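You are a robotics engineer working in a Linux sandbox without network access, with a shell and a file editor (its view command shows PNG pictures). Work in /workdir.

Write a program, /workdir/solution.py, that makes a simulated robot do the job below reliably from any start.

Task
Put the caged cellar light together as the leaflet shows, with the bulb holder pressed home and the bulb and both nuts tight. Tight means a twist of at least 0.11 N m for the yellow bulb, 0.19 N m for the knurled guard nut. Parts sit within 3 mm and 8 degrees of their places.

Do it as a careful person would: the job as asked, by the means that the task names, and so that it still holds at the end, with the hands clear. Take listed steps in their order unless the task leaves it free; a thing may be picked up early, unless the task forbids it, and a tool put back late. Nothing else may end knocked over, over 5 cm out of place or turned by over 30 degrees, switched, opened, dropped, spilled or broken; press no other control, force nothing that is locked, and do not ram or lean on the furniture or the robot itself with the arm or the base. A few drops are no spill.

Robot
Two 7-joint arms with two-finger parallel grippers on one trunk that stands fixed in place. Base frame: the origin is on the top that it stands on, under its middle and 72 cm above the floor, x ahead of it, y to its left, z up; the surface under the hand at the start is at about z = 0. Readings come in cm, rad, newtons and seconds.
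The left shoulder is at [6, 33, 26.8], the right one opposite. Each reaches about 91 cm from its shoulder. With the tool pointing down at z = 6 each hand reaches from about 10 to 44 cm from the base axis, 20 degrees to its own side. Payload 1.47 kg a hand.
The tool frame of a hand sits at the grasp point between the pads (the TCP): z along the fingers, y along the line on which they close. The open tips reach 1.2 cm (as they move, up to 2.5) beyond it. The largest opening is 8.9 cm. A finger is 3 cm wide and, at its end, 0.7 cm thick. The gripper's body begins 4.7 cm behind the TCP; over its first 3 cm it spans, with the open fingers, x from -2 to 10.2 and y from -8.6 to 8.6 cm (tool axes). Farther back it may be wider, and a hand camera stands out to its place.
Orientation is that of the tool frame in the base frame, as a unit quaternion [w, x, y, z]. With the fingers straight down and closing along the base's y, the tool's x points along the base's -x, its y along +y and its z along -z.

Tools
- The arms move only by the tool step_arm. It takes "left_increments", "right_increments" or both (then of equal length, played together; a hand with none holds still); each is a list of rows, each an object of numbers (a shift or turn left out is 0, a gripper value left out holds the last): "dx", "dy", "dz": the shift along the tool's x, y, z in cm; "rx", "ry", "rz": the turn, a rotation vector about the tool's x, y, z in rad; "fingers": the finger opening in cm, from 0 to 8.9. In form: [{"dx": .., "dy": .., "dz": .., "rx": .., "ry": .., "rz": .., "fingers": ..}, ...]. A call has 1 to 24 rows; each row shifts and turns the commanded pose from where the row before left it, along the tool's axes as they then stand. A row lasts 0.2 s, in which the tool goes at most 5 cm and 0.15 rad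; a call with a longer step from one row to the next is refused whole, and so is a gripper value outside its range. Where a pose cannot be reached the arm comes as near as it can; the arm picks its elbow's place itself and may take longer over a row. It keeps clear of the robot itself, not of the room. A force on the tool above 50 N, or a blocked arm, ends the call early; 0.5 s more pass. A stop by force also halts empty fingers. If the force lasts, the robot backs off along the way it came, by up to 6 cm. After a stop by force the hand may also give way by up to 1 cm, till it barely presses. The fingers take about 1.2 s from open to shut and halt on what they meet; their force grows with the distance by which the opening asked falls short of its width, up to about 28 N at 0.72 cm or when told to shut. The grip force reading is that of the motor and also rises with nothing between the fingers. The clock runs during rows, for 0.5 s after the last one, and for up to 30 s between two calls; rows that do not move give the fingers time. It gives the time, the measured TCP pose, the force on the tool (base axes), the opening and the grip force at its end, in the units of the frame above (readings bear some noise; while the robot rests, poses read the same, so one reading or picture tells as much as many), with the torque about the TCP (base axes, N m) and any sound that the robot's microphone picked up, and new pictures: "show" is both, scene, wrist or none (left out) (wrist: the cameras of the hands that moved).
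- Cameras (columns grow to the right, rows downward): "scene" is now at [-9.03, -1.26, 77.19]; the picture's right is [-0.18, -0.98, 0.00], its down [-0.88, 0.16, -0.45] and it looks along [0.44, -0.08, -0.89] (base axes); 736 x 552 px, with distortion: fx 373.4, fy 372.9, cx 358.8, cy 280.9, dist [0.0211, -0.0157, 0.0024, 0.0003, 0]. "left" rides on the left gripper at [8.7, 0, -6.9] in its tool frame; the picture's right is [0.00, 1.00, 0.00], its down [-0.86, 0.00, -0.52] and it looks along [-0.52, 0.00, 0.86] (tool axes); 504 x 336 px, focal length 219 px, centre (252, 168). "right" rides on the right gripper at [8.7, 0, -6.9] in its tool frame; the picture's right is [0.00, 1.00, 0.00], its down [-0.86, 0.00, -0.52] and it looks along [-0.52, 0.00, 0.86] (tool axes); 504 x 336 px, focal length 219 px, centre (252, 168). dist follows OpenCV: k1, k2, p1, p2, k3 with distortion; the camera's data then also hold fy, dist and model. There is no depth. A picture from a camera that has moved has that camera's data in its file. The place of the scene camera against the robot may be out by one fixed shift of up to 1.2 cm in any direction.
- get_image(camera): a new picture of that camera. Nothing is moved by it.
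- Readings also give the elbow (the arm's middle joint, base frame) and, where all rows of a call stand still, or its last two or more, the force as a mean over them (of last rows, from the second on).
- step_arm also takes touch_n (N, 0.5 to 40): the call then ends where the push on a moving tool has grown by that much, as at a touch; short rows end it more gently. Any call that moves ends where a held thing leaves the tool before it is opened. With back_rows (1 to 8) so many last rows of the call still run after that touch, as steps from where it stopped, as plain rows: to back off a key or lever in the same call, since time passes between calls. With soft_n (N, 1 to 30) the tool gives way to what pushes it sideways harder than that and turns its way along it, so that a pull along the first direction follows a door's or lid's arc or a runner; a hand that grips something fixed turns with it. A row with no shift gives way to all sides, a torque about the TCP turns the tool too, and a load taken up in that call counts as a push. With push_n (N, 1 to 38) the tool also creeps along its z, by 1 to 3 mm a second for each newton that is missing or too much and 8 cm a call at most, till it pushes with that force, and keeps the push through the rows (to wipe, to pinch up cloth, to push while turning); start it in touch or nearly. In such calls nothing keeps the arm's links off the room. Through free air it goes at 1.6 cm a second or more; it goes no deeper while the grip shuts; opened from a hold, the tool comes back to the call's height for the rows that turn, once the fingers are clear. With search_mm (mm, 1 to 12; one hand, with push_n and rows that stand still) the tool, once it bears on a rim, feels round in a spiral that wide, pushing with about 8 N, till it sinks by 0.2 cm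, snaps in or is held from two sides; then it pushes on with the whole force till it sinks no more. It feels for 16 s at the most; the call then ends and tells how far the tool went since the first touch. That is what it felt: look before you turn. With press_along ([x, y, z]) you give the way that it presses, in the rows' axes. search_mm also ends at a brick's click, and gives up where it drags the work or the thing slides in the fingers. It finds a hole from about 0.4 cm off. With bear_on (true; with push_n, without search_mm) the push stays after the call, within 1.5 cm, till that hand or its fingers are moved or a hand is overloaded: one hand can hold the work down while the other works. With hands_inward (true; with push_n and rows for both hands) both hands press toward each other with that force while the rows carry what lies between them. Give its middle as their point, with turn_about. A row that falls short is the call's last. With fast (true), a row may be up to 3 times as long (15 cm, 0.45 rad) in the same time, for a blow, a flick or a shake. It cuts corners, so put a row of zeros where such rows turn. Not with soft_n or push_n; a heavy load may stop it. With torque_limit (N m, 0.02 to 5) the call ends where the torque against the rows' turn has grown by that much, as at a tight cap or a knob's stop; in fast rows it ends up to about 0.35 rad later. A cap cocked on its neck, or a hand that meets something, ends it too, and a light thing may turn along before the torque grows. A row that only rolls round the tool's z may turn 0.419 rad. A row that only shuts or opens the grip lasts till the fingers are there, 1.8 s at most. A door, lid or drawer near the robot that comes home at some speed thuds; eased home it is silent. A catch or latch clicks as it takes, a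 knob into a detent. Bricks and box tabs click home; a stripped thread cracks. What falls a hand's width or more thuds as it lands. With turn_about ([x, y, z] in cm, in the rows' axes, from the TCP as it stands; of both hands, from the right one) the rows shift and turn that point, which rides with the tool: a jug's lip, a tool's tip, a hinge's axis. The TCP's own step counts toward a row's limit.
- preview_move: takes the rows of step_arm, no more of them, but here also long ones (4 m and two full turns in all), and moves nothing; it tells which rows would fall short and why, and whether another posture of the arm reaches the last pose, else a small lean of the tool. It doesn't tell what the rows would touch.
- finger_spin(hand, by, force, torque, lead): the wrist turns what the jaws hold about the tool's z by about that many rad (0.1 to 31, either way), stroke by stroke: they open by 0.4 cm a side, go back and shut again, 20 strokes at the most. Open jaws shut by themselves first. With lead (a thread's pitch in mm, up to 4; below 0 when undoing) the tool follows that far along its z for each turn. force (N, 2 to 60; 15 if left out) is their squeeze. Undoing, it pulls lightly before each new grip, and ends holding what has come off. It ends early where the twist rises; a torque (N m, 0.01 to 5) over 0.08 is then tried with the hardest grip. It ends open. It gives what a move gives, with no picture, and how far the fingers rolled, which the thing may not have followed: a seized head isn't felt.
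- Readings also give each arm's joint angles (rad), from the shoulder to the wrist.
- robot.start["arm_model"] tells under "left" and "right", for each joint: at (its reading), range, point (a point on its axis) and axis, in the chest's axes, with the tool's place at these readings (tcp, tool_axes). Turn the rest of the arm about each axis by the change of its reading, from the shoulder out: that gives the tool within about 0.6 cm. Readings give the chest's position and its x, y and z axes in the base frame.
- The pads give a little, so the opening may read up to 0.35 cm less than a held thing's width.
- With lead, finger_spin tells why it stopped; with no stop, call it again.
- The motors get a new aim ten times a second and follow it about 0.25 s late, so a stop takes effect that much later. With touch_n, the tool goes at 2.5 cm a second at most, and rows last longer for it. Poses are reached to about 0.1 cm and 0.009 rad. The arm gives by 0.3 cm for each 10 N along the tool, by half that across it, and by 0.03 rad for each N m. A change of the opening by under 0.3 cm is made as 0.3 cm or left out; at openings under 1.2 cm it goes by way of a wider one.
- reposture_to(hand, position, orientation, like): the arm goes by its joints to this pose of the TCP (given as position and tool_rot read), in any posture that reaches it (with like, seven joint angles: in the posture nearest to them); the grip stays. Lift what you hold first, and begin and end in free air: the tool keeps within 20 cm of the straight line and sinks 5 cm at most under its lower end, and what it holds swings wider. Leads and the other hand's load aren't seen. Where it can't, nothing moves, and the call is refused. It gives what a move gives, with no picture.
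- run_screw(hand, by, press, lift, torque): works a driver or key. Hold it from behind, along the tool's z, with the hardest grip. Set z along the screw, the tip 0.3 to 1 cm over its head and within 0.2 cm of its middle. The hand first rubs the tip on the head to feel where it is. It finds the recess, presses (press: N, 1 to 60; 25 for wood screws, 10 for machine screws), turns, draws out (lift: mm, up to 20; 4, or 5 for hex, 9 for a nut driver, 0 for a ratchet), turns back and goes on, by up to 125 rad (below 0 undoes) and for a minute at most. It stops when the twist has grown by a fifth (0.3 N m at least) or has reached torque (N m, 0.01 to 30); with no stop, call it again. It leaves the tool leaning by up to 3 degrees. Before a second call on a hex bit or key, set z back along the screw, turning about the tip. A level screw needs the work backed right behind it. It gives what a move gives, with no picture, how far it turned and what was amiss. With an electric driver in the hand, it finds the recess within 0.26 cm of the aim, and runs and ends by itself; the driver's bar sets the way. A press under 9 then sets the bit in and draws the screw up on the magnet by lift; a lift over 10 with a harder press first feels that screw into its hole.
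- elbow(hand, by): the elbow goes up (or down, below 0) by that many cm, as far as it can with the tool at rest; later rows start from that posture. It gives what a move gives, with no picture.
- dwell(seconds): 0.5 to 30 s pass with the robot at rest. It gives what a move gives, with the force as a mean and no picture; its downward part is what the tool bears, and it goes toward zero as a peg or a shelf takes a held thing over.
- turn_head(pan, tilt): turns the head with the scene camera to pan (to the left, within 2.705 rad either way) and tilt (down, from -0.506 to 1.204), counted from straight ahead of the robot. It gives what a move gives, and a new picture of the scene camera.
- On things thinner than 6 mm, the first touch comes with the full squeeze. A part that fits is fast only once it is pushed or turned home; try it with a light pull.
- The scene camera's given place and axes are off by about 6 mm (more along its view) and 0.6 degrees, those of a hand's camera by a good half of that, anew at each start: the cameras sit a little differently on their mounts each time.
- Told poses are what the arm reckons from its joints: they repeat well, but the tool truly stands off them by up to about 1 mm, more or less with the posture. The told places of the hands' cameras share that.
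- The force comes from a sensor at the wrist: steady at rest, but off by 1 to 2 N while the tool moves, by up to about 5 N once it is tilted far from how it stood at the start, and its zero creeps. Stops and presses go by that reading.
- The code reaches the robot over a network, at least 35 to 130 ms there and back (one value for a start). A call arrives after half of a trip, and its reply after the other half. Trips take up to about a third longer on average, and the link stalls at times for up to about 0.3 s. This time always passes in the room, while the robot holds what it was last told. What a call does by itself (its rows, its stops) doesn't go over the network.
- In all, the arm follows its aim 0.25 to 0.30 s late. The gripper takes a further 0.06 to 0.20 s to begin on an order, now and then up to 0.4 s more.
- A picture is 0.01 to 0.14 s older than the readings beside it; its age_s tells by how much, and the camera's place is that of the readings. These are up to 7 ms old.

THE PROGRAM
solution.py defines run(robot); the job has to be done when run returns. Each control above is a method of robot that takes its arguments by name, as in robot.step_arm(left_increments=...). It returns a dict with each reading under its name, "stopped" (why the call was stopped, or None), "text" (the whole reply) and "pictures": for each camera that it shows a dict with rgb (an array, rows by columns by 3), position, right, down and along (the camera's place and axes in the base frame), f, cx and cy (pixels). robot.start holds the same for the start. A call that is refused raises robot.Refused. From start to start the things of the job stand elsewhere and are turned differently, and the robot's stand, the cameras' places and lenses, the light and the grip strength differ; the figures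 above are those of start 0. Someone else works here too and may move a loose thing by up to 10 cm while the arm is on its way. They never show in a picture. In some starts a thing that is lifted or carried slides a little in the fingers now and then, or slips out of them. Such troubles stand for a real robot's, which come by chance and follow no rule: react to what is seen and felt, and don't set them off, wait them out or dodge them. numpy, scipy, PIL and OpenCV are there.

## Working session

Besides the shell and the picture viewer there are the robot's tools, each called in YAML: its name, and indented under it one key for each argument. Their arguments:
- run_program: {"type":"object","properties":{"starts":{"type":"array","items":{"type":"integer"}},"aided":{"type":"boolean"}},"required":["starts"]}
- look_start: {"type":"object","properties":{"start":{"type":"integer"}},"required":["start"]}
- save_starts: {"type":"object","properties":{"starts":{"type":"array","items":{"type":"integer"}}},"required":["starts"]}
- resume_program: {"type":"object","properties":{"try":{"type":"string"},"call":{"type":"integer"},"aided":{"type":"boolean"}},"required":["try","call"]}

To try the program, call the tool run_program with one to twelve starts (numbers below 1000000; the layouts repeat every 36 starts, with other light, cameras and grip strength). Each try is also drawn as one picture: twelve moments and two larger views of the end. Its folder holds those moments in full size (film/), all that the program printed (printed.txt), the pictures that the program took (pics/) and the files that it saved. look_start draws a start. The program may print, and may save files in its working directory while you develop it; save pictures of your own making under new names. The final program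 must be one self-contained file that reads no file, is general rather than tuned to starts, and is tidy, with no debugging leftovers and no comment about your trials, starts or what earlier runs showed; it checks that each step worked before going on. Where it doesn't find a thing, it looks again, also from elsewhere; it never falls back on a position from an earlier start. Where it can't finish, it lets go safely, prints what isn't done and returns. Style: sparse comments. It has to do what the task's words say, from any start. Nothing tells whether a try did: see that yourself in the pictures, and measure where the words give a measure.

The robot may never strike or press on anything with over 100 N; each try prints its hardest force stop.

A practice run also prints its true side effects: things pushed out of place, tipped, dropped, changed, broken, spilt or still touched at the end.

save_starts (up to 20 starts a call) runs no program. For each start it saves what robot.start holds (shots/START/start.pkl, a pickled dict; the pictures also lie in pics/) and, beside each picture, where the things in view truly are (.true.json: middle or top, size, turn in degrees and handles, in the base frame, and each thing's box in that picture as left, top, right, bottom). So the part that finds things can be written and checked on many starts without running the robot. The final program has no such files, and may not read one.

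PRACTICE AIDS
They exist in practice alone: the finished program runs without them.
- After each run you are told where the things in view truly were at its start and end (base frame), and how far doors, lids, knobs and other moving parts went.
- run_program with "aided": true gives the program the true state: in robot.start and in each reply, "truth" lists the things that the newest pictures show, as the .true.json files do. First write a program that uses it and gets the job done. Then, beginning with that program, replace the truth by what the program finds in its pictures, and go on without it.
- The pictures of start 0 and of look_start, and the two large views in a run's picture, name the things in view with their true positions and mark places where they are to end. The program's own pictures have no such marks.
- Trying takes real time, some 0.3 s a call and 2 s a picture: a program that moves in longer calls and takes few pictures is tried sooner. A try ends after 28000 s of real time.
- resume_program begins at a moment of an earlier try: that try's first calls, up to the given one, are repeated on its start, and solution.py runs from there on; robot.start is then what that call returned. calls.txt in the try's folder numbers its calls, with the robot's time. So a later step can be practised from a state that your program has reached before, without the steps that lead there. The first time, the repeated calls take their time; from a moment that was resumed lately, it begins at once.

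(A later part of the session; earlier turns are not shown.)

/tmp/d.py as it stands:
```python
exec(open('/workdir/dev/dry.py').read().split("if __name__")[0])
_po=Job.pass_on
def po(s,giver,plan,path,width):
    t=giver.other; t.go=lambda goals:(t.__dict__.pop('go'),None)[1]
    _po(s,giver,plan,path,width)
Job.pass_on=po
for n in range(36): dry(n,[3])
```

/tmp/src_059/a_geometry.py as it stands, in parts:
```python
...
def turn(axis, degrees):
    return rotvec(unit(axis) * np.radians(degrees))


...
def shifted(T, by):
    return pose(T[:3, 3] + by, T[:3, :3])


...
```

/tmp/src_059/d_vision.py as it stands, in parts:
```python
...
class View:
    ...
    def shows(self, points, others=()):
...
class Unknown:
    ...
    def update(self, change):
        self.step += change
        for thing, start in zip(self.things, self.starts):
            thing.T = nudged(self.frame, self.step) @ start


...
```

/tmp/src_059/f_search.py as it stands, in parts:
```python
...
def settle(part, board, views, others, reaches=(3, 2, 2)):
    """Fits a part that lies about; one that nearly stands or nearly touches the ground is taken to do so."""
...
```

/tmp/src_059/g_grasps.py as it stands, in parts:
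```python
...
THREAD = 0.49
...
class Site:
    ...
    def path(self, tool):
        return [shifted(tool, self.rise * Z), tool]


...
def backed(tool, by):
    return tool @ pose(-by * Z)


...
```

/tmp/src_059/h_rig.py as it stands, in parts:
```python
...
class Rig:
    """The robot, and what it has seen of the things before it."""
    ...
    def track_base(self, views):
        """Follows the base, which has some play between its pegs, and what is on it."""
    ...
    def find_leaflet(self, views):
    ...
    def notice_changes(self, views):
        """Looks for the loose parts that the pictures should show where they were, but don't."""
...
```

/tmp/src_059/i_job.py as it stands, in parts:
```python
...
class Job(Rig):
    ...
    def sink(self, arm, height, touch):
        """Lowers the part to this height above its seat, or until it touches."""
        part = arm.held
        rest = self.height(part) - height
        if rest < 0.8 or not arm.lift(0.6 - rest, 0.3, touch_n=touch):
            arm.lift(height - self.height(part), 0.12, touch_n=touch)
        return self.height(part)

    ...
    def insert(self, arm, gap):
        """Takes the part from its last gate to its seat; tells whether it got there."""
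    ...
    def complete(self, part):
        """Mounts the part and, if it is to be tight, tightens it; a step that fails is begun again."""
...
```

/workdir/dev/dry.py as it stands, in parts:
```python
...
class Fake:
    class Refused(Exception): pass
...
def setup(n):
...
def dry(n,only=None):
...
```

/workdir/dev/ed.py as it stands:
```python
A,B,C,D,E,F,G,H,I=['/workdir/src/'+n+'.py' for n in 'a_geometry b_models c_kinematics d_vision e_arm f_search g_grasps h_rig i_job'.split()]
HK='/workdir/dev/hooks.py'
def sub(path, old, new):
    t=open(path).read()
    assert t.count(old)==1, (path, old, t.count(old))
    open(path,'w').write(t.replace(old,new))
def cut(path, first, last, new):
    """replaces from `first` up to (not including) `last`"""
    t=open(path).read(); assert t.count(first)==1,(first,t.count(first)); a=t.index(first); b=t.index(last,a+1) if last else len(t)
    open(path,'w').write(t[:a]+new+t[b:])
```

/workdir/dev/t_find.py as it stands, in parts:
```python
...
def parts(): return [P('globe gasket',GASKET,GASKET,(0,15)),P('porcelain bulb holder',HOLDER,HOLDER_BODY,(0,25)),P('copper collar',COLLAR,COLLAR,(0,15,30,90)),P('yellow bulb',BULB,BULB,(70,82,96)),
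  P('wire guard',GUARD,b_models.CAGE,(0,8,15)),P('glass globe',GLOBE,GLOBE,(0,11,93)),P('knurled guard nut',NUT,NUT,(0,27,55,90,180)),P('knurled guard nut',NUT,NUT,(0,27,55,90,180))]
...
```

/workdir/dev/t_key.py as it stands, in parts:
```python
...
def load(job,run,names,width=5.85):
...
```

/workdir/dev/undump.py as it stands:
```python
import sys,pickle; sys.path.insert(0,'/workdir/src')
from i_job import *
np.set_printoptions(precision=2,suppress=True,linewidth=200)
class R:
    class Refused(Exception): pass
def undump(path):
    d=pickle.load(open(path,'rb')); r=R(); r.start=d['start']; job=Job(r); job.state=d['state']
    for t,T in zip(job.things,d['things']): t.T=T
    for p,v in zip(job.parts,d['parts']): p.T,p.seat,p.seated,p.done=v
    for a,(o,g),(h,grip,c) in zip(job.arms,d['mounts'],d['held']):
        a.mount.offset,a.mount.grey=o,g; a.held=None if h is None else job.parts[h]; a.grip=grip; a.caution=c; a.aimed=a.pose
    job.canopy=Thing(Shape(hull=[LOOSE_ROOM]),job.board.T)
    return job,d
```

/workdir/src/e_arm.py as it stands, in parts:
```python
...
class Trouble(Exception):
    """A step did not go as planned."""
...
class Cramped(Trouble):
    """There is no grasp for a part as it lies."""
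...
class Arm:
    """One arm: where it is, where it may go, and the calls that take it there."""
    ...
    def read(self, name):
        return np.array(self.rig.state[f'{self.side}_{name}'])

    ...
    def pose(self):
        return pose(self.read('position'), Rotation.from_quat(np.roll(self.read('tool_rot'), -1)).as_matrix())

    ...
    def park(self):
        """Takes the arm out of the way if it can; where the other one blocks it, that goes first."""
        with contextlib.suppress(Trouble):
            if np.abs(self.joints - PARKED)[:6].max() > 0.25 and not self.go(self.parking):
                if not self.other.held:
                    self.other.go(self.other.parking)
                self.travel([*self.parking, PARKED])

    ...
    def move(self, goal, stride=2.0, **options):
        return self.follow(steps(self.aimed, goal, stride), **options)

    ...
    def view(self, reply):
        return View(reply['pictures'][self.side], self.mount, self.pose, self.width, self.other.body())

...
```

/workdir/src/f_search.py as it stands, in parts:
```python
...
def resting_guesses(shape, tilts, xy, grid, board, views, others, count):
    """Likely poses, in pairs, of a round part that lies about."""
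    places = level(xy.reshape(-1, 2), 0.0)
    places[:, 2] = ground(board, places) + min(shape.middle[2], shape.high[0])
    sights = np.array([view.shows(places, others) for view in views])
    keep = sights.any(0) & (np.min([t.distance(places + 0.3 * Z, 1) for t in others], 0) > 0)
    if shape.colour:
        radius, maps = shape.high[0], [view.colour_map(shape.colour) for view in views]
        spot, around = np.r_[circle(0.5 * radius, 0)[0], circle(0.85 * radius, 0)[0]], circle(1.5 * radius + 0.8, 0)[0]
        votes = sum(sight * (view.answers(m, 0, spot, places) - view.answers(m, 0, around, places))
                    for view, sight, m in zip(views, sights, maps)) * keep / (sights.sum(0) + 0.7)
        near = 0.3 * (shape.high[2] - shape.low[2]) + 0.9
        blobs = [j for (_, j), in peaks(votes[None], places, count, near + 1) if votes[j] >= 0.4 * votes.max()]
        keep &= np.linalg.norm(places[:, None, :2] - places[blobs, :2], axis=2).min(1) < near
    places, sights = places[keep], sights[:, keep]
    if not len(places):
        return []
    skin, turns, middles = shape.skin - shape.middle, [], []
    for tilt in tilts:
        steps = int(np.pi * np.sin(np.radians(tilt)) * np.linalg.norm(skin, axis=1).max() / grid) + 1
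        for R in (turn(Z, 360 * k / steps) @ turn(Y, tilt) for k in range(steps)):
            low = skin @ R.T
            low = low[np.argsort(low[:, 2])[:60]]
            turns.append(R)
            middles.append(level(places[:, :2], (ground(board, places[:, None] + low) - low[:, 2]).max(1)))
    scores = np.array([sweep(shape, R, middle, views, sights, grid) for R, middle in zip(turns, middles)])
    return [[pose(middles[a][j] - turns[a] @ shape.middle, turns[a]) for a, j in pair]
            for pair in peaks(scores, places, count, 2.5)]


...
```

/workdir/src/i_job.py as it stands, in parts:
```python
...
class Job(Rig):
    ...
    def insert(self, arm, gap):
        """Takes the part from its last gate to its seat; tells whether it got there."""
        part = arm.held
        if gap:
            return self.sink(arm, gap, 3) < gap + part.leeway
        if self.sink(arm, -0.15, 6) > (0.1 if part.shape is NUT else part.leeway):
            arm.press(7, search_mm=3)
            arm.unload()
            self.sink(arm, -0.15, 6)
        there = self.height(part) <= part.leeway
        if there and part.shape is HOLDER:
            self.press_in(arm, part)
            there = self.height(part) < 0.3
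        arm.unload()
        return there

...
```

View /tmp/m.png

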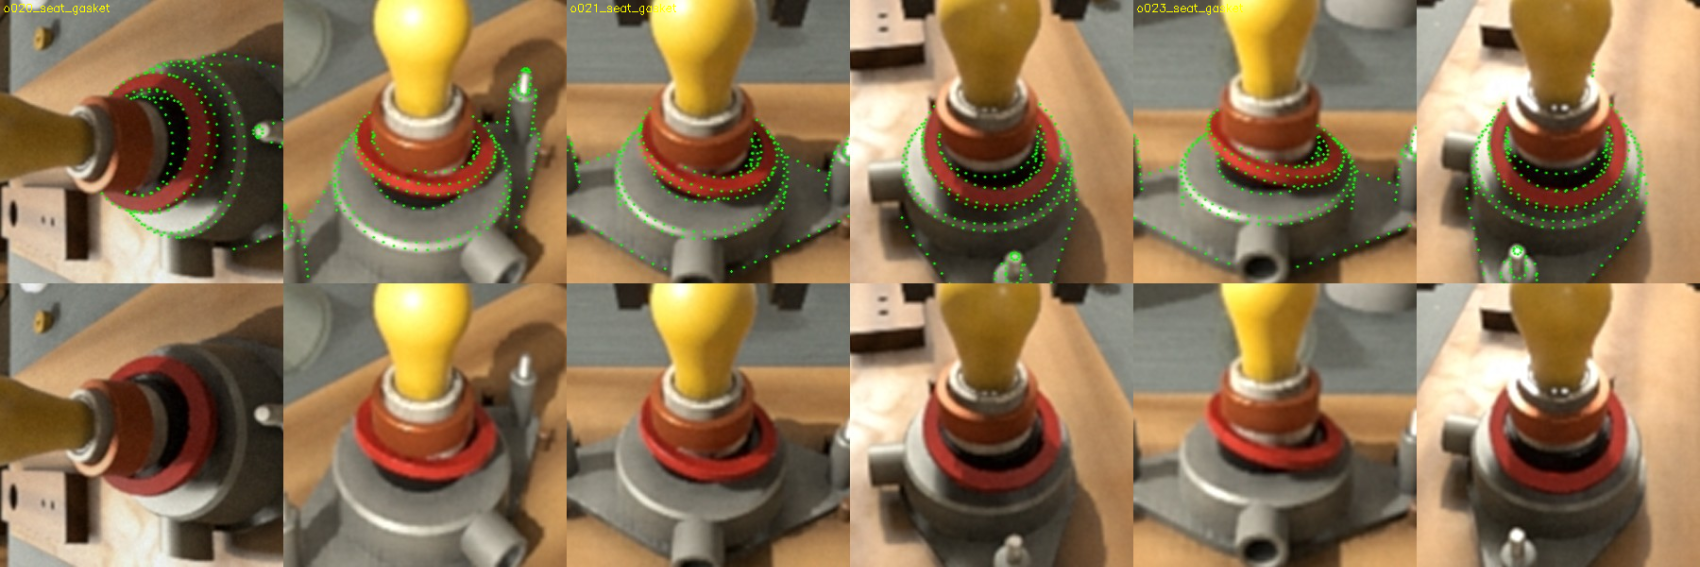

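```bash
cd /workdir && cat > /tmp/e9.py <<'EOF'
exec(open('/workdir/dev/ed.py').read())
sub(I,"""            return self.sink(arm, gap, 3) < gap + part.leeway
""","""            there = self.sink(arm, gap, 3) < gap + part.leeway
            # The far side has to fall past the socket's rim before the finger that draws back drags the ring along.
            arm.move(backed(arm.aimed, -0.2))
            return there
""")
sub(F,"places[blobs, :2], axis=2).min(1) < near","places[blobs, :2], axis=2).min(1, initial=np.inf) < near")
sub(F,"""    sights = np.array([view.shows(places, others) for view in views])
""","""    sights = np.array([view.shows(places, others) for view in views], bool).reshape(-1, len(places))
""")
EOF
python /tmp/e9.py; export OMP_NUM_THREADS=1 OPENBLAS_NUM_THREADS=1
cat > /tmp/t5.py <<'EOF'
import sys,time; sys.path.insert(0,'/workdir/dev')
from t_key import *
job,d=undump('/workdir/runs/058_start98/dump_plan_29.pkl')
v=load(job,'058_start98',[34])
for part in job.parts:
    for views in [],v:
        for c,r in (part.middle,2),(part.middle+(0,200,0),2),(part.middle,13):
            T,s=search(part,c,r,job.board,views,job.known); print(part.name[:3],len(views),r,'%.2f'%s,end='; ')
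    settle(part,job.board,[],job.known); print()
job.track_base([]); job.notice_changes([]); job.find_leaflet([]); print('ok')
EOF
python /tmp/t5.py
cat > dev/fuzz.py <<'EOF'
"""fuzz.py seed seconds: the dry run with chance faults, to find exceptions that are not handled."""
import sys; _a=sys.argv[1:]; sys.argv=['x']; __name__='m'
exec(open('/workdir/dev/dry.py').read())
rng=np.random.default_rng(int(_a[0])); END=time.time()+float(_a[1]); P=lambda p:rng.random()<p*RATE
ATTEMPTS=4; HOME={}
def faulty(name):
    f=getattr(Fake,name)
    def g(s,**k):
        if time.time()>END: raise KeyboardInterrupt
        if P(.02): raise Fake.Refused('no')
        r=dict(f(s,**k)); r['text']='' if P(.3) else 'out of reach' if P(.005) else 'snap'
        r['stopped']='touch' if P(.05 if 'touch_n' in k or 'torque_limit' in k else .01) else None
        for a in s.job.arms:
            if a.held and P(.02): r[a.side+'_width']=0.0; s.st=dict(s.st,**{a.side+'_width':0.0})
        return r
    setattr(Fake,name,g)
faulty('step_arm'); faulty('reposture_to')
Fake.preview_move=lambda s,**k:dict(text='fall short' if P(.5) else '')
likeness=agreement=lambda *a:0.1 if P(.15) else 0.5
def search(part,*a):
    return (None,0.0) if P(.15) else (part.T if part.T is not None and part.T[2,3]<4.5 else HOME[part.name],0.5)
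def slide_guesses(part,pinch,views):
    if not P(.3): return []
    R=turn(pinch[:3,1],rng.uniform(-60,60)); return [pose(pinch[:3,3]+R@(part.T[:3,3]-pinch[:3,3]),R@part.T[:3,:3])]
Rig.stays=lambda *a:not P(.1)
_pc3=plan_carry
def plan_carry(rig,part,aside=False):
    if P(.15): raise Cramped('cramped')
    return _pc3(rig,part,aside)
_pn3=plan_nudge
def plan_nudge(rig,part):
    if P(.5): raise Trouble('no nudge')
    return _pn3(rig,part)
_vp=Arm.viewpoints
Arm.viewpoints=lambda s,*a:[] if P(.15) else _vp(s,*a)
Rig.survey=lambda s,t=0:[]
seen=collections.Counter(); runs=0; held=0
try:
    while True:
        n,k=int(rng.integers(36)),int(rng.integers(8)); RATE=rng.choice([.5,1,2]); job=setup(n)
        HOME.update({p.name:p.T for p in job.parts})
        for p in job.parts[:k]: p.T,p.seated=shifted(job.base.T@p.seat,-THREAD*bool(p.torque)*Z),True
        R.part=job.parts[k]; runs+=1
        try:
            try: job.complete(job.parts[k])
            except Trouble: pass
            if any(a.held for a in job.arms): held+=1; print('STILL HELD',n,k,[x for x in R.notes if x[0]=='!'][-4:],flush=True)
            for a in job.arms: a.park()
        except Exception:
            t=traceback.format_exc().strip().split('\n'); key=' | '.join(x.strip() for x in t if x.startswith('  File') or x is t[-1])[-420:]
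            if not seen[key]: print(n,k,key,flush=True)
            seen[key]+=1
except KeyboardInterrupt: print('runs',runs,'held',held,'exceptions',sum(seen.values()))
EOF
(python dev/fuzz.py 1 480 > /tmp/d1.txt 2>&1 & python dev/fuzz.py 2 480 > /tmp/d2.txt 2>&1; wait; cat /tmp/d1.txt /tmp/d2.txt)
```

```text
bul 0 2 0.00; bul 0 2 0.00; bul 0 13 0.00; bul 1 2 0.64; bul 1 2 0.64; bul 1 13 0.64; 
col 0 2 0.00; col 0 2 0.00; col 0 13 0.00; col 1 2 0.00; col 1 2 0.00; col 1 13 0.16; 
bul 0 2 0.00; bul 0 2 0.00; bul 0 13 0.00; bul 1 2 0.50; bul 1 2 0.50; bul 1 13 0.50; 
gas 0 2 0.00; gas 0 2 0.00; gas 0 13 0.00; gas 1 2 0.00; gas 1 2 0.00; gas 1 13 0.06; 
glo 0 2 0.00; glo 0 2 0.00; glo 0 13 0.00; glo 1 2 0.00; glo 1 2 0.00; glo 1 13 0.06; 
gua 0 2 0.00; gua 0 2 0.00; gua 0 13 0.00; gua 1 2 0.00; gua 1 2 0.00; gua 1 13 0.00; 
lef 0 2 0.00; lef 0 2 0.00; lef 0 13 0.00; lef 1 2 0.47; lef 1 2 0.46; lef 1 13 0.46; 
rig 0 2 0.00; rig 0 2 0.00; rig 0 13 0.00; rig 1 2 0.40; rig 1 2 0.39; rig 1 13 0.41; 
ok
runs 13 held 0 exceptions 0
runs 12 held 0 exceptions 0
```

```bash
cd /workdir && grep -n "toward_edge" -B1 src/e_arm.py && grep -n "backed(arm.aimed" src/i_job.py && python dev/build.py dev/hooks.py && python -c "import ast;ast.parse(open('solution.py').read())" && rm -rf /tmp/src_060 && cp -r src /tmp/src_060
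```

```text
200-        if self.held:
201:            toward_edge = -local(self.rig.board.T, tools[:, :3, 3])[:, 1]
202:            if toward_edge.max() > max(toward_edge[0], toward_edge[-1], 28) + 2:
139:            arm.move(backed(arm.aimed, -0.2))
```

run_program:
  starts: [146,149,150,127,128,129,131,133,135,137,138,139]

```text
start 146: the program ran to its end; ended at 1610 s after 898 calls; force stops 0; side effects: none; picture: runs/060_start146/film.png
truly, at the start (base frame, cm): copper collar middle [18.8, -12.5, 1.4], turned -99.0 degrees; globe gasket middle [26.2, 13.8, 2.3], turned -90.0 degrees; glass globe middle [16.5, -1.7, 5.6], turned 8.0 degrees; wire guard middle [43.3, 10.8, 7.4], turned -136.0 degrees; porcelain bulb holder middle [36.2, -26.0, 4.2], turned -90.0 degrees; yellow bulb middle [49.0, -3.5, 1.8], turned -124.0 degrees; knurled guard nut middle [17.7, -21.8, 0.8], turned -178.0 degrees; knurled guard nut middle [19.2, -34.8, 0.8], turned 131.0 degrees; cellar light leaflet middle [62.3, -10.1, 13.3], turned -89.0 degrees; light base middle [31.8, -11.0, 3.9], turned -90.0 degrees; light parts board middle [31.2, -11.0, 1.6], turned -90.0 degrees; barrel holder middle [44.0, 31.3, 4.0], turned -90.0 degrees; projector lamp middle [34.8, 31.3, 4.6], turned -90.0 degrees; knurled hood nut middle [26.5, 30.0, 1.8], turned -90.0 degrees
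truly, at the end (base frame, cm): copper collar middle [31.7, -11.4, 7.1], turned -91.0 degrees; globe gasket middle [31.7, -11.4, 4.4], turned -100.0 degrees; glass globe middle [31.6, -11.5, 10.3], turned -1.0 degrees; wire guard middle [31.6, -11.4, 11.8], turned -93.0 degrees; porcelain bulb holder middle [31.7, -11.3, 6.5], turned -93.0 degrees; yellow bulb middle [31.7, -11.3, 10.5], turned 1.0 degrees; knurled guard nut middle [31.3, -18.6, 6.4], turned -176.0 degrees; knurled guard nut middle [32.1, -4.2, 6.4], turned -50.0 degrees; lamp hood middle [42.5, 85.5, 5.0], turned -90.0 degrees; projector base middle [29.3, 61.8, 5.9], turned -90.0 degrees; projector leaflet middle [63.3, 59.0, 13.3], turned -90.0 degrees
calls 898 cpu 211 troubles 1

start 149: the program ran to its end; ended at 1590 s after 867 calls; force stops 0; side effects: none; picture: runs/060_start149/film.png
truly, at the start (base frame, cm): copper collar middle [20.3, -37.1, 1.7], turned 114.0 degrees; globe gasket middle [26.2, 13.8, 2.3], turned -90.0 degrees; glass globe middle [22.6, 3.2, 6.8], turned -17.0 degrees; wire guard middle [38.6, 12.2, 7.7], turned 78.0 degrees; porcelain bulb holder middle [36.2, -26.0, 4.2], turned -90.0 degrees; yellow bulb middle [14.6, -2.4, 1.8], turned 63.0 degrees; knurled guard nut middle [42.2, -26.6, 1.1], turned -50.0 degrees; knurled guard nut middle [19.0, -19.5, 0.8], turned -139.0 degrees; light base middle [31.8, -11.0, 3.9], turned -90.0 degrees; light parts board middle [31.2, -11.0, 1.6], turned -90.0 degrees; cellar light leaflet middle [58.8, -13.4, 13.3], turned -96.0 degrees
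truly, at the end (base frame, cm): copper collar middle [31.5, -11.4, 7.2], turned 97.0 degrees; globe gasket middle [31.4, -11.3, 4.4], turned -32.0 degrees; glass globe middle [31.5, -11.3, 10.3], turned -129.0 degrees; wire guard middle [31.4, -11.3, 11.8], turned 87.0 degrees; porcelain bulb holder middle [31.5, -11.3, 6.5], turned -93.0 degrees; yellow bulb middle [31.5, -11.5, 10.6], turned -105.0 degrees; knurled guard nut middle [31.1, -18.5, 6.4], turned 121.0 degrees; knurled guard nut middle [31.8, -4.1, 6.4], turned -86.0 degrees; lamp hood middle [42.5, 85.5, 5.0], turned -90.0 degrees; projector base middle [29.3, 61.7, 5.9], turned -90.0 degrees; projector leaflet middle [63.4, 59.0, 13.3], turned -90.0 degrees
calls 867 cpu 200 troubles 3

start 150: the program ran to its end; ended at 1626 s after 930 calls; force stops 1, the hardest at 50 N; side effects: none; picture: runs/060_start150/film.png
truly, at the start (base frame, cm): copper collar middle [39.9, -26.5, 0.8], turned 20.0 degrees; globe gasket middle [21.2, 13.8, 2.3], turned -90.0 degrees; glass globe middle [12.0, -15.7, 6.1], turned 9.0 degrees; wire guard middle [41.0, 8.4, 7.0], turned -66.0 degrees; porcelain bulb holder middle [31.2, -26.0, 4.2], turned -90.0 degrees; yellow bulb middle [26.2, -37.6, 3.0], turned 160.0 degrees; knurled guard nut middle [35.6, -7.0, 2.0], turned 134.0 degrees; knurled guard nut middle [39.5, -38.7, 0.8], turned -60.0 degrees; cellar light leaflet middle [58.4, -11.0, 13.3], turned -90.0 degrees; light base middle [26.8, -11.0, 3.9], turned -90.0 degrees; light parts board middle [26.2, -11.0, 1.6], turned -90.0 degrees; barrel holder middle [39.0, 31.3, 4.0], turned -90.0 degrees; projector lamp middle [29.8, 31.3, 4.6], turned -90.0 degrees
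truly, at the end (base frame, cm): copper collar middle [26.3, -11.0, 7.1], turned 152.0 degrees; globe gasket middle [26.3, -11.0, 4.4], turned -119.0 degrees; glass globe middle [26.3, -11.0, 10.3], turned -115.0 degrees; wire guard middle [26.3, -11.0, 11.8], turned -94.0 degrees; porcelain bulb holder middle [26.3, -11.0, 6.5], turned -93.0 degrees; yellow bulb middle [26.3, -11.0, 10.5], turned -112.0 degrees; knurled guard nut middle [26.7, -3.8, 6.4], turned 61.0 degrees; knurled guard nut middle [25.9, -18.2, 6.4], turned -58.0 degrees; lamp hood middle [37.5, 85.5, 5.0], turned -90.0 degrees; projector leaflet middle [58.4, 59.0, 13.3], turned -90.0 degrees; projector base middle [24.3, 61.7, 5.9], turned -90.0 degrees; lens barrel middle [39.7, 39.6, 3.6], turned -90.0 degrees
calls 930 cpu 198 troubles 1

start 127: the program ran to its end; ended at 1531 s after 927 calls; force stops 0; side effects: none; picture: runs/060_start127/film.png
truly, at the start (base frame, cm): copper collar middle [19.8, 2.6, 1.6], turned -72.0 degrees; globe gasket middle [26.2, 13.8, 2.3], turned -90.0 degrees; glass globe middle [17.1, -14.7, 6.1], turned 156.0 degrees; wire guard middle [44.6, 14.7, 7.2], turned 66.0 degrees; porcelain bulb holder middle [36.2, -26.0, 4.2], turned -90.0 degrees; yellow bulb middle [47.5, -10.6, 1.8], turned 75.0 degrees; knurled guard nut middle [16.5, -28.2, 0.8], turned -87.0 degrees; knurled guard nut middle [42.6, -41.7, 1.2], turned -118.0 degrees; light base middle [31.8, -11.0, 3.9], turned -90.0 degrees; light parts board middle [31.2, -11.0, 1.6], turned -90.0 degrees; cellar light leaflet middle [62.5, -5.1, 13.3], turned -91.0 degrees; barrel holder middle [44.0, 31.3, 4.0], turned -90.0 degrees; projector lamp middle [34.8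, 31.3, 4.6], turned -90.0 degrees
truly, at the end (base frame, cm): copper collar middle [30.7, -11.0, 7.1], turned -11.0 degrees; globe gasket middle [30.7, -11.2, 4.4], turned -77.0 degrees; glass globe middle [30.6, -11.1, 10.3], turned -172.0 degrees; wire guard middle [30.7, -11.0, 11.8], turned 88.0 degrees; porcelain bulb holder middle [30.7, -11.1, 6.5], turned -91.0 degrees; yellow bulb middle [30.7, -11.1, 10.5], turned -45.0 degrees; knurled guard nut middle [30.8, -3.9, 6.4], turned 141.0 degrees; knurled guard nut middle [30.5, -18.3, 6.4], turned 123.0 degrees; lamp hood middle [42.5, 85.5, 5.0], turned -90.0 degrees; projector base middle [29.3, 61.8, 5.9], turned -90.0 degrees; projector leaflet middle [63.3, 59.0, 13.3], turned -90.0 degrees
calls 927 cpu 193 troubles 2

start 128: the program ran to its end; ended at 1414 s after 841 calls; force stops 0; side effects: none; picture: runs/060_start128/film.png
truly, at the start (base frame, cm): copper collar middle [19.8, -31.7, 1.5], turned -14.0 degrees; globe gasket middle [26.2, 13.8, 2.3], turned -90.0 degrees; glass globe middle [17.4, -4.0, 5.6], turned -42.0 degrees; wire guard middle [37.2, 14.6, 7.7], turned 82.0 degrees; porcelain bulb holder middle [36.2, -26.0, 4.2], turned -90.0 degrees; yellow bulb middle [43.3, -3.5, 2.3], turned 12.0 degrees; knurled guard nut middle [45.1, -14.4, 0.8], turned 95.0 degrees; knurled guard nut middle [21.9, -14.6, 2.0], turned 126.0 degrees; cellar light leaflet middle [61.2, -14.6, 13.3], turned -93.0 degrees; light base middle [31.8, -11.0, 3.9], turned -90.0 degrees; light parts board middle [31.2, -11.0, 1.6], turned -90.0 degrees; barrel holder middle [44.0, 31.3, 4.0], turned -90.0 degrees
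truly, at the end (base frame, cm): copper collar middle [31.4, -11.3, 7.1], turned 109.0 degrees; globe gasket middle [31.3, -11.3, 4.4], turned -11.0 degrees; glass globe middle [31.3, -11.3, 10.3], turned -45.0 degrees; wire guard middle [31.3, -11.3, 11.8], turned 87.0 degrees; porcelain bulb holder middle [31.3, -11.3, 6.5], turned -93.0 degrees; yellow bulb middle [31.3, -11.3, 10.5], turned -44.0 degrees; knurled guard nut middle [31.0, -18.5, 6.4], turned 2.0 degrees; knurled guard nut middle [31.7, -4.1, 6.4], turned 173.0 degrees; lamp hood middle [42.5, 85.5, 5.0], turned -90.0 degrees; projector base middle [29.3, 61.7, 5.9], turned -90.0 degrees; steel-framed lens middle [29.5, 85.4, 3.7], turned -90.0 degrees; projector leaflet middle [63.4, 59.0, 13.3], turned -90.0 degrees; colour slide middle [29.5, 88.5, 3.7], turned -90.0 degrees
calls 841 cpu 158 troubles 0

start 129: the program ran to its end; ended at 1433 s after 799 calls; force stops 0; side effects: none; picture: runs/060_start129/film.png
truly, at the start (base frame, cm): copper collar middle [43.6, -23.5, 0.8], turned 114.0 degrees; globe gasket middle [26.2, 13.8, 2.3], turned -90.0 degrees; glass globe middle [16.4, -1.9, 5.6], turned 15.0 degrees; wire guard middle [36.0, 9.0, 7.7], turned -90.0 degrees; porcelain bulb holder middle [36.2, -26.0, 4.2], turned -90.0 degrees; yellow bulb middle [43.1, -37.7, 1.7], turned 40.0 degrees; knurled guard nut middle [37.4, -40.5, 2.0], turned 155.0 degrees; light base middle [31.8, -11.0, 3.9], turned -90.0 degrees; cellar light leaflet middle [59.5, -6.8, 13.3], turned -90.0 degrees; light parts board middle [31.2, -11.0, 1.6], turned -90.0 degrees
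truly, at the end (base frame, cm): copper collar middle [32.0, -11.3, 7.1], turned 49.0 degrees; globe gasket middle [31.9, -11.5, 4.4], turned 23.0 degrees; glass globe middle [31.9, -11.4, 10.3], turned 10.0 degrees; wire guard middle [31.9, -11.4, 11.8], turned -94.0 degrees; porcelain bulb holder middle [32.0, -11.3, 6.5], turned -94.0 degrees; yellow bulb middle [32.0, -11.3, 10.5], turned -66.0 degrees; knurled guard nut middle [32.4, -4.2, 6.4], turned -60.0 degrees; knurled guard nut middle [31.5, -18.6, 6.4], turned -110.0 degrees; lamp hood middle [42.5, 85.5, 5.0], turned -90.0 degrees; projector base middle [29.3, 61.7, 5.9], turned -90.0 degrees; projector leaflet middle [63.4, 59.0, 13.3], turned -90.0 degrees
calls 799 cpu 187 troubles 0

start 131: the program ran to its end; ended at 2112 s after 1144 calls; force stops 0; side effects: none; picture: runs/060_start131/film.png
truly, at the start (base frame, cm): copper collar middle [36.8, -41.6, 1.8], turned 159.0 degrees; globe gasket middle [26.2, 13.8, 2.3], turned -90.0 degrees; glass globe middle [11.7, 0.7, 3.2], turned -70.0 degrees; wire guard middle [36.0, 9.0, 7.7], turned -90.0 degrees; porcelain bulb holder middle [36.2, -26.0, 4.2], turned -90.0 degrees; yellow bulb middle [12.4, -17.6, 1.8], turned 109.0 degrees; knurled guard nut middle [43.6, -25.7, 0.8], turned 36.0 degrees; knurled guard nut middle [42.3, -12.7, 1.0], turned -74.0 degrees; light base middle [31.8, -11.0, 3.9], turned -90.0 degrees; light parts board middle [31.2, -11.0, 1.6], turned -90.0 degrees; cellar light leaflet middle [62.4, -14.9, 13.3], turned -92.0 degrees
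truly, at the end (base frame, cm): copper collar middle [31.4, -11.4, 7.1], turned -145.0 degrees; globe gasket middle [31.3, -11.4, 4.4], turned -11.0 degrees; glass globe middle [31.3, -11.5, 10.3], turned -104.0 degrees; wire guard middle [31.3, -11.4, 11.8], turned -92.0 degrees; porcelain bulb holder middle [31.4, -11.3, 6.5], turned -92.0 degrees; yellow bulb middle [31.4, -11.3, 10.5], turned 174.0 degrees; knurled guard nut middle [31.1, -18.6, 6.4], turned -148.0 degrees; knurled guard nut middle [31.6, -4.2, 6.4], turned 18.0 degrees; lamp hood middle [42.5, 85.5, 5.0], turned -90.0 degrees; projector base middle [29.3, 61.8, 5.9], turned -90.0 degrees; projector leaflet middle [63.3, 59.0, 13.3], turned -90.0 degrees
calls 1144 cpu 348 troubles 5

start 133: the program ran to its end; ended at 1712 s after 996 calls; force stops 0; side effects: none; picture: runs/060_start133/film.png
truly, at the start (base frame, cm): copper collar middle [43.2, -14.1, 1.4], turned -126.0 degrees; globe gasket middle [26.2, 13.8, 2.3], turned -90.0 degrees; glass globe middle [13.3, -4.2, 3.1], turned 88.0 degrees; wire guard middle [43.8, 13.4, 7.4], turned -172.0 degrees; porcelain bulb holder middle [36.2, -26.0, 4.2], turned -90.0 degrees; yellow bulb middle [42.7, -4.9, 2.3], turned 60.0 degrees; knurled guard nut middle [32.5, -43.7, 0.8], turned 103.0 degrees; knurled guard nut middle [20.2, -14.3, 1.1], turned 175.0 degrees; cellar light leaflet middle [60.3, -20.5, 13.3], turned -91.0 degrees; light base middle [31.8, -11.0, 3.9], turned -90.0 degrees; light parts board middle [31.2, -11.0, 1.6], turned -90.0 degrees
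truly, at the end (base frame, cm): copper collar middle [31.5, -10.5, 7.1], turned -141.0 degrees; globe gasket middle [31.5, -10.6, 4.4], turned -99.0 degrees; glass globe middle [31.5, -10.5, 10.3], turned 62.0 degrees; wire guard middle [31.5, -10.6, 11.8], turned 86.0 degrees; porcelain bulb holder middle [31.6, -10.6, 6.5], turned -93.0 degrees; yellow bulb middle [31.6, -10.6, 10.5], turned -102.0 degrees; knurled guard nut middle [31.1, -17.8, 6.4], turned 175.0 degrees; knurled guard nut middle [32.0, -3.4, 6.4], turned 40.0 degrees; lamp hood middle [42.5, 85.5, 5.0], turned -90.0 degrees; projector base middle [29.3, 61.8, 5.9], turned -90.0 degrees; projector leaflet middle [63.3, 59.0, 13.3], turned -90.0 degrees
calls 996 cpu 238 troubles 2

start 135: the program ran to its end; ended at 1467 s after 853 calls; force stops 0; side effects: none; picture: runs/060_start135/film.png
truly, at the start (base frame, cm): copper collar middle [21.3, -15.2, 2.0], turned -60.0 degrees; globe gasket middle [26.2, 3.8, 2.3], turned -90.0 degrees; glass globe middle [17.1, -5.5, 6.1], turned 164.0 degrees; wire guard middle [38.1, 5.8, 7.7], turned -90.0 degrees; porcelain bulb holder middle [36.2, -36.0, 4.2], turned -90.0 degrees; knurled guard nut middle [17.5, -24.4, 0.8], turned -179.0 degrees; light base middle [31.8, -21.0, 3.9], turned -90.0 degrees; cellar light leaflet middle [55.4, -30.7, 13.3], turned -89.0 degrees; light parts board middle [31.2, -21.0, 1.6], turned -90.0 degrees; barrel holder middle [44.0, 21.3, 4.0], turned -90.0 degrees; projector lamp middle [34.8, 21.3, 4.6], turned -90.0 degrees; knurled hood nut middle [26.5, 20.0, 1.8], turned -90.0 degrees; projector parts board middle [36.0, 25.8, 1.4], turned -90.0 degrees
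truly, at the end (base frame, cm): copper collar middle [31.4, -20.8, 7.1], turned -19.0 degrees; globe gasket middle [31.3, -20.9, 4.4], turned 79.0 degrees; glass globe middle [31.2, -20.9, 10.3], turned 71.0 degrees; wire guard middle [31.3, -20.8, 11.8], turned -94.0 degrees; porcelain bulb holder middle [31.3, -20.8, 6.5], turned -93.0 degrees; yellow bulb middle [31.3, -20.8, 10.5], turned 100.0 degrees; knurled guard nut middle [31.7, -13.6, 6.4], turned 6.0 degrees; knurled guard nut middle [30.9, -28.0, 6.4], turned 126.0 degrees; lamp hood middle [42.5, 75.5, 5.0], turned -90.0 degrees; projector base middle [29.3, 51.7, 5.9], turned -90.0 degrees; projector leaflet middle [63.4, 49.0, 13.3], turned -90.0 degrees
calls 853 cpu 193 troubles 0

start 137: the program ran to its end; ended at 1699 s after 960 calls; force stops 0; side effects: none; picture: runs/060_start137/film.png
truly, at the start (base frame, cm): copper collar middle [45.6, -28.9, 0.8], turned 19.0 degrees; globe gasket middle [26.2, 13.8, 2.3], turned -90.0 degrees; glass globe middle [12.2, -11.0, 3.1], turned -80.0 degrees; wire guard middle [37.3, 11.6, 7.7], turned -104.0 degrees; porcelain bulb holder middle [36.2, -26.0, 4.2], turned -90.0 degrees; yellow bulb middle [51.5, -9.2, 1.8], turned 160.0 degrees; knurled guard nut middle [44.7, -21.7, 0.8], turned -98.0 degrees; knurled guard nut middle [29.0, -40.5, 2.0], turned 96.0 degrees; light base middle [31.8, -11.0, 3.9], turned -90.0 degrees; light parts board middle [31.2, -11.0, 1.6], turned -90.0 degrees; cellar light leaflet middle [63.4, -10.5, 13.3], turned -89.0 degrees
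truly, at the end (base frame, cm): copper collar middle [31.0, -10.8, 7.1], turned 8.0 degrees; globe gasket middle [31.0, -10.8, 4.4], turned -1.0 degrees; glass globe middle [31.0, -10.8, 10.3], turned -172.0 degrees; wire guard middle [31.0, -10.7, 11.8], turned -94.0 degrees; porcelain bulb holder middle [31.1, -10.7, 6.5], turned 87.0 degrees; yellow bulb middle [31.0, -10.7, 10.5], turned -3.0 degrees; knurled guard nut middle [30.7, -17.9, 6.4], turned 179.0 degrees; knurled guard nut middle [31.4, -3.6, 6.4], turned 63.0 degrees; lamp hood middle [42.5, 85.5, 5.0], turned -90.0 degrees; projector base middle [29.3, 61.8, 5.9], turned -90.0 degrees; projector leaflet middle [63.3, 59.0, 13.3], turned -90.0 degrees; colour slide middle [29.5, 88.5, 3.7], turned -90.0 degrees
calls 960 cpu 226 troubles 8

start 138: the program ran to its end; ended at 1457 s after 808 calls; force stops 0; side effects: none; picture: runs/060_start138/film.png
truly, at the start (base frame, cm): copper collar middle [46.1, -32.8, 0.8], turned 45.0 degrees; globe gasket middle [26.2, 13.8, 2.3], turned -90.0 degrees; glass globe middle [16.8, -2.2, 5.6], turned -150.0 degrees; wire guard middle [36.0, 9.0, 7.7], turned -90.0 degrees; porcelain bulb holder middle [36.2, -26.0, 4.2], turned -90.0 degrees; yellow bulb middle [19.1, -22.5, 2.3], turned 167.0 degrees; knurled guard nut middle [18.7, -28.3, 0.8], turned 63.0 degrees; knurled guard nut middle [43.4, -19.7, 0.8], turned 89.0 degrees; cellar light leaflet middle [63.0, -16.6, 13.3], turned -91.0 degrees; light base middle [31.8, -11.0, 3.9], turned -90.0 degrees; light parts board middle [31.2, -11.0, 1.6], turned -90.0 degrees; barrel holder middle [44.0, 31.3, 4.0], turned -90.0 degrees; projector lamp middle [34.8, 31.3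, 4.6], turned -90.0 degrees
truly, at the end (base frame, cm): copper collar middle [30.9, -11.2, 7.1], turned 88.0 degrees; globe gasket middle [31.0, -11.3, 4.4], turned -149.0 degrees; glass globe middle [30.9, -11.2, 10.3], turned -157.0 degrees; wire guard middle [30.9, -11.2, 11.8], turned -93.0 degrees; porcelain bulb holder middle [30.9, -11.2, 6.5], turned -93.0 degrees; yellow bulb middle [30.9, -11.2, 10.5], turned 91.0 degrees; knurled guard nut middle [31.3, -4.0, 6.4], turned -52.0 degrees; knurled guard nut middle [30.6, -18.4, 6.4], turned 49.0 degrees; lamp hood middle [42.5, 85.5, 5.0], turned -90.0 degrees; projector base middle [29.3, 61.7, 5.9], turned -90.0 degrees; steel-framed lens middle [29.5, 85.4, 3.7], turned -90.0 degrees; projector leaflet middle [63.4, 59.0, 13.3], turned -90.0 degrees; colour slide middle [29.5, 88.5, 3.7], turned -90.0 degrees
calls 808 cpu 162 troubles 0

start 139: the program ran to its end; ended at 1636 s after 961 calls; force stops 0; side effects: none; picture: runs/060_start139/film.png
truly, at the start (base frame, cm): copper collar middle [45.7, -32.9, 0.8], turned 77.0 degrees; globe gasket middle [26.2, 8.8, 2.3], turned -90.0 degrees; glass globe middle [12.6, -13.3, 3.1], turned -83.0 degrees; wire guard middle [43.4, 7.4, 7.3], turned 99.0 degrees; porcelain bulb holder middle [36.2, -31.0, 4.2], turned -90.0 degrees; yellow bulb middle [48.5, -12.2, 1.8], turned 45.0 degrees; knurled guard nut middle [23.0, -32.0, 2.0], turned 87.0 degrees; knurled guard nut middle [27.8, -32.7, 2.0], turned 84.0 degrees; cellar light leaflet middle [62.6, -22.3, 13.3], turned -93.0 degrees; light base middle [31.8, -16.0, 3.9], turned -90.0 degrees; light parts board middle [31.2, -16.0, 1.6], turned -90.0 degrees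; barrel holder middle [44.0, 26.3, 4.0], turned -90.0 degrees; projector lamp middle [34.8, 26.3, 4.6], turned -90.0 degrees
truly, at the end (base frame, cm): copper collar middle [31.6, -15.7, 7.1], turned 88.0 degrees; globe gasket middle [31.5, -15.8, 4.4], turned -146.0 degrees; glass globe middle [31.5, -15.7, 10.3], turned 157.0 degrees; wire guard middle [31.4, -15.7, 11.8], turned 87.0 degrees; porcelain bulb holder middle [31.5, -15.7, 6.5], turned -93.0 degrees; yellow bulb middle [31.5, -15.7, 10.5], turned 76.0 degrees; knurled guard nut middle [31.1, -22.9, 6.4], turned 81.0 degrees; knurled guard nut middle [31.9, -8.5, 6.4], turned -3.0 degrees; lamp hood middle [42.5, 80.5, 5.0], turned -90.0 degrees; projector base middle [29.3, 56.8, 5.9], turned -90.0 degrees; projector leaflet middle [63.3, 54.0, 13.3], turned -90.0 degrees
calls 961 cpu 215 troubles 1
```

```bash
cd /workdir; for s in 146 149 150 127 131 133 137 139; do echo "== $s"; grep -E "TROUBLE|REFUSED|thud|TIGHT|TAMP|NUDGE" runs/060_start$s/log.txt | cut -c1-220; done
```

```text
== 146
TIGHT bulb 0.185 after 5 strokes of 120
TROUBLE the left nut is not on its seat
TIGHT left nut 0.305 after 26 strokes of 90
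TIGHT right nut 0.101 after 21 strokes of 90
TIGHT right nut 0.130 after 22 strokes of 90
TIGHT right nut 0.243 after 23 strokes of 90
TIGHT right nut 0.306 after 24 strokes of 90
TIGHT left nut 0.299 after 27 strokes of 90
== 149
TIGHT bulb 0.175 after 5 strokes of 120
  #223 reposture_to REFUSED it found no way there; nothing moved {'hand': 'right', 'position': [38.34, -20.0, 21.58], 'orientation': [-0.04, 0.62, 0.75, -0.24], 'like': [-0.68, 0.0, 1.14, 2.06, -0.11, 1.56, -1.27]} from 
TROUBLE reposture_to was refused: it found no way there; nothing moved
  #226 reposture_to REFUSED it found no way there; nothing moved {'hand': 'right', 'position': [38.06, -28.71, 36.88], 'orientation': [-0.05, 0.63, 0.78, -0.05], 'like': [0.29, -0.39, -0.12, 2.0, -0.05, 1.68, -1.59]} fro
TROUBLE reposture_to was refused: it found no way there; nothing moved
TROUBLE the globe has left the hand
TIGHT left nut 0.270 after 26 strokes of 90
TIGHT right nut 0.131 after 22 strokes of 90
TIGHT right nut 0.230 after 23 strokes of 90
TIGHT right nut 0.279 after 24 strokes of 90
TIGHT left nut 0.302 after 27 strokes of 90
== 150
TIGHT bulb 0.350 after 5 strokes of 120
TROUBLE the globe is no longer where it was
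TIGHT left nut 0.245 after 26 strokes of 90
TIGHT left nut 0.261 after 27 strokes of 90
TIGHT right nut 0.080 after 25 strokes of 75
TIGHT right nut 0.115 after 26 strokes of 75
TIGHT right nut 0.193 after 27 strokes of 75
TIGHT right nut 0.268 after 28 strokes of 75
TIGHT left nut 0.256 after 28 strokes of 90
TIGHT left nut 0.268 after 29 strokes of 90
== 127
TIGHT bulb 0.175 after 5 strokes of 120
TROUBLE the left nut is no longer where it was
TIGHT left nut 0.240 after 26 strokes of 90
TIGHT left nut 0.260 after 27 strokes of 90
TROUBLE the right nut is no longer where it was
TIGHT right nut 0.038 after 20 strokes of 90
TIGHT right nut 0.086 after 21 strokes of 90
TIGHT right nut 0.120 after 22 strokes of 90
TIGHT right nut 0.205 after 23 strokes of 90
TIGHT right nut 0.305 after 24 strokes of 90
TIGHT left nut 0.264 after 28 strokes of 90
TIGHT left nut 0.274 after 29 strokes of 90
== 131
TIGHT bulb 0.170 after 5 strokes of 120
TROUBLE the fingers did not close on the globe
TROUBLE the fingers did not close on the globe
TROUBLE the fingers did not close on the globe
TROUBLE the globe has turned too far in the hand
TROUBLE the fingers did not close on the globe
TIGHT left nut 0.221 after 26 strokes of 90
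TIGHT left nut 0.281 after 27 strokes of 90
TIGHT right nut 0.143 after 22 strokes of 90
TIGHT right nut 0.244 after 23 strokes of 90
TIGHT right nut 0.265 after 24 strokes of 90
TIGHT left nut 0.272 after 28 strokes of 90
== 133
TIGHT bulb 0.175 after 5 strokes of 120
TROUBLE the gasket is not on its seat
TAMP right tilt 54 [ 32.09 -11.02   7.13]
TROUBLE the left nut has turned too far in the hand
TIGHT left nut 0.234 after 27 strokes of 90
TIGHT left nut 0.297 after 28 strokes of 90
TIGHT right nut 0.157 after 22 strokes of 90
TIGHT right nut 0.212 after 23 strokes of 90
TIGHT right nut 0.267 after 24 strokes of 90
TIGHT left nut 0.287 after 29 strokes of 90
== 137
TROUBLE the bulb holder has left the hand
TROUBLE the bulb holder has left the hand
TROUBLE the collar has left the hand
  #166 t320 repost r   [ 41.94 -19.84  14.78] F [-0.2  5.3  2.2] Tz -0.020 w 1.15 STOP stopped (right hand): the held thing left the tool heard: thud
TROUBLE the collar has left the hand
TIGHT bulb 0.175 after 5 strokes of 120
TROUBLE the gasket is not on its seat
TAMP right tilt 54 [ 31.95 -10.99   7.14]
  #399 reposture_to REFUSED it found no way there; nothing moved {'hand': 'right', 'position': [11.82, -14.27, 19.41], 'orientation': [-0.02, 0.94, 0.06, 0.34], 'like': [1.11, -1.61, 0.99, 3.02, 0.39, 1.35, 1.12]} from [
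TROUBLE reposture_to was refused: it found no way there; nothing moved
  #402 reposture_to REFUSED it found no way there; nothing moved {'hand': 'right', 'position': [10.48, -11.04, 9.42], 'orientation': [-0.02, 0.94, 0.06, 0.34], 'like': [1.0, -1.29, 1.49, 3.03, 0.77, 0.99, 1.28]} from [1.
TROUBLE reposture_to was refused: it found no way there; nothing moved
  #412 reposture_to REFUSED it found no way there; nothing moved {'hand': 'right', 'position': [27.42, -10.59, 26.98], 'orientation': [-0.18, 0.83, -0.32, -0.42], 'like': [0.32, -0.28, -0.1, 2.39, 0.74, 1.64, 0.79]} from
TROUBLE reposture_to was refused: it found no way there; nothing moved
TIGHT left nut 0.254 after 26 strokes of 90
TIGHT left nut 0.254 after 27 strokes of 90
TIGHT right nut 0.028 after 21 strokes of 90
TIGHT right nut 0.141 after 22 strokes of 90
TIGHT right nut 0.211 after 23 strokes of 90
TIGHT right nut 0.263 after 24 strokes of 90
TIGHT left nut 0.285 after 28 strokes of 90
== 139
TIGHT bulb 0.255 after 5 strokes of 120
TROUBLE the hand did not come round the left nut
TIGHT left nut 0.157 after 26 strokes of 90
TIGHT left nut 0.265 after 27 strokes of 90
TIGHT left nut 0.267 after 28 strokes of 90
TIGHT right nut 0.153 after 26 strokes of 75
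TIGHT right nut 0.168 after 27 strokes of 75
TIGHT right nut 0.259 after 28 strokes of 75
TIGHT right nut 0.280 after 29 strokes of 75
TIGHT left nut 0.269 after 29 strokes of 90
```

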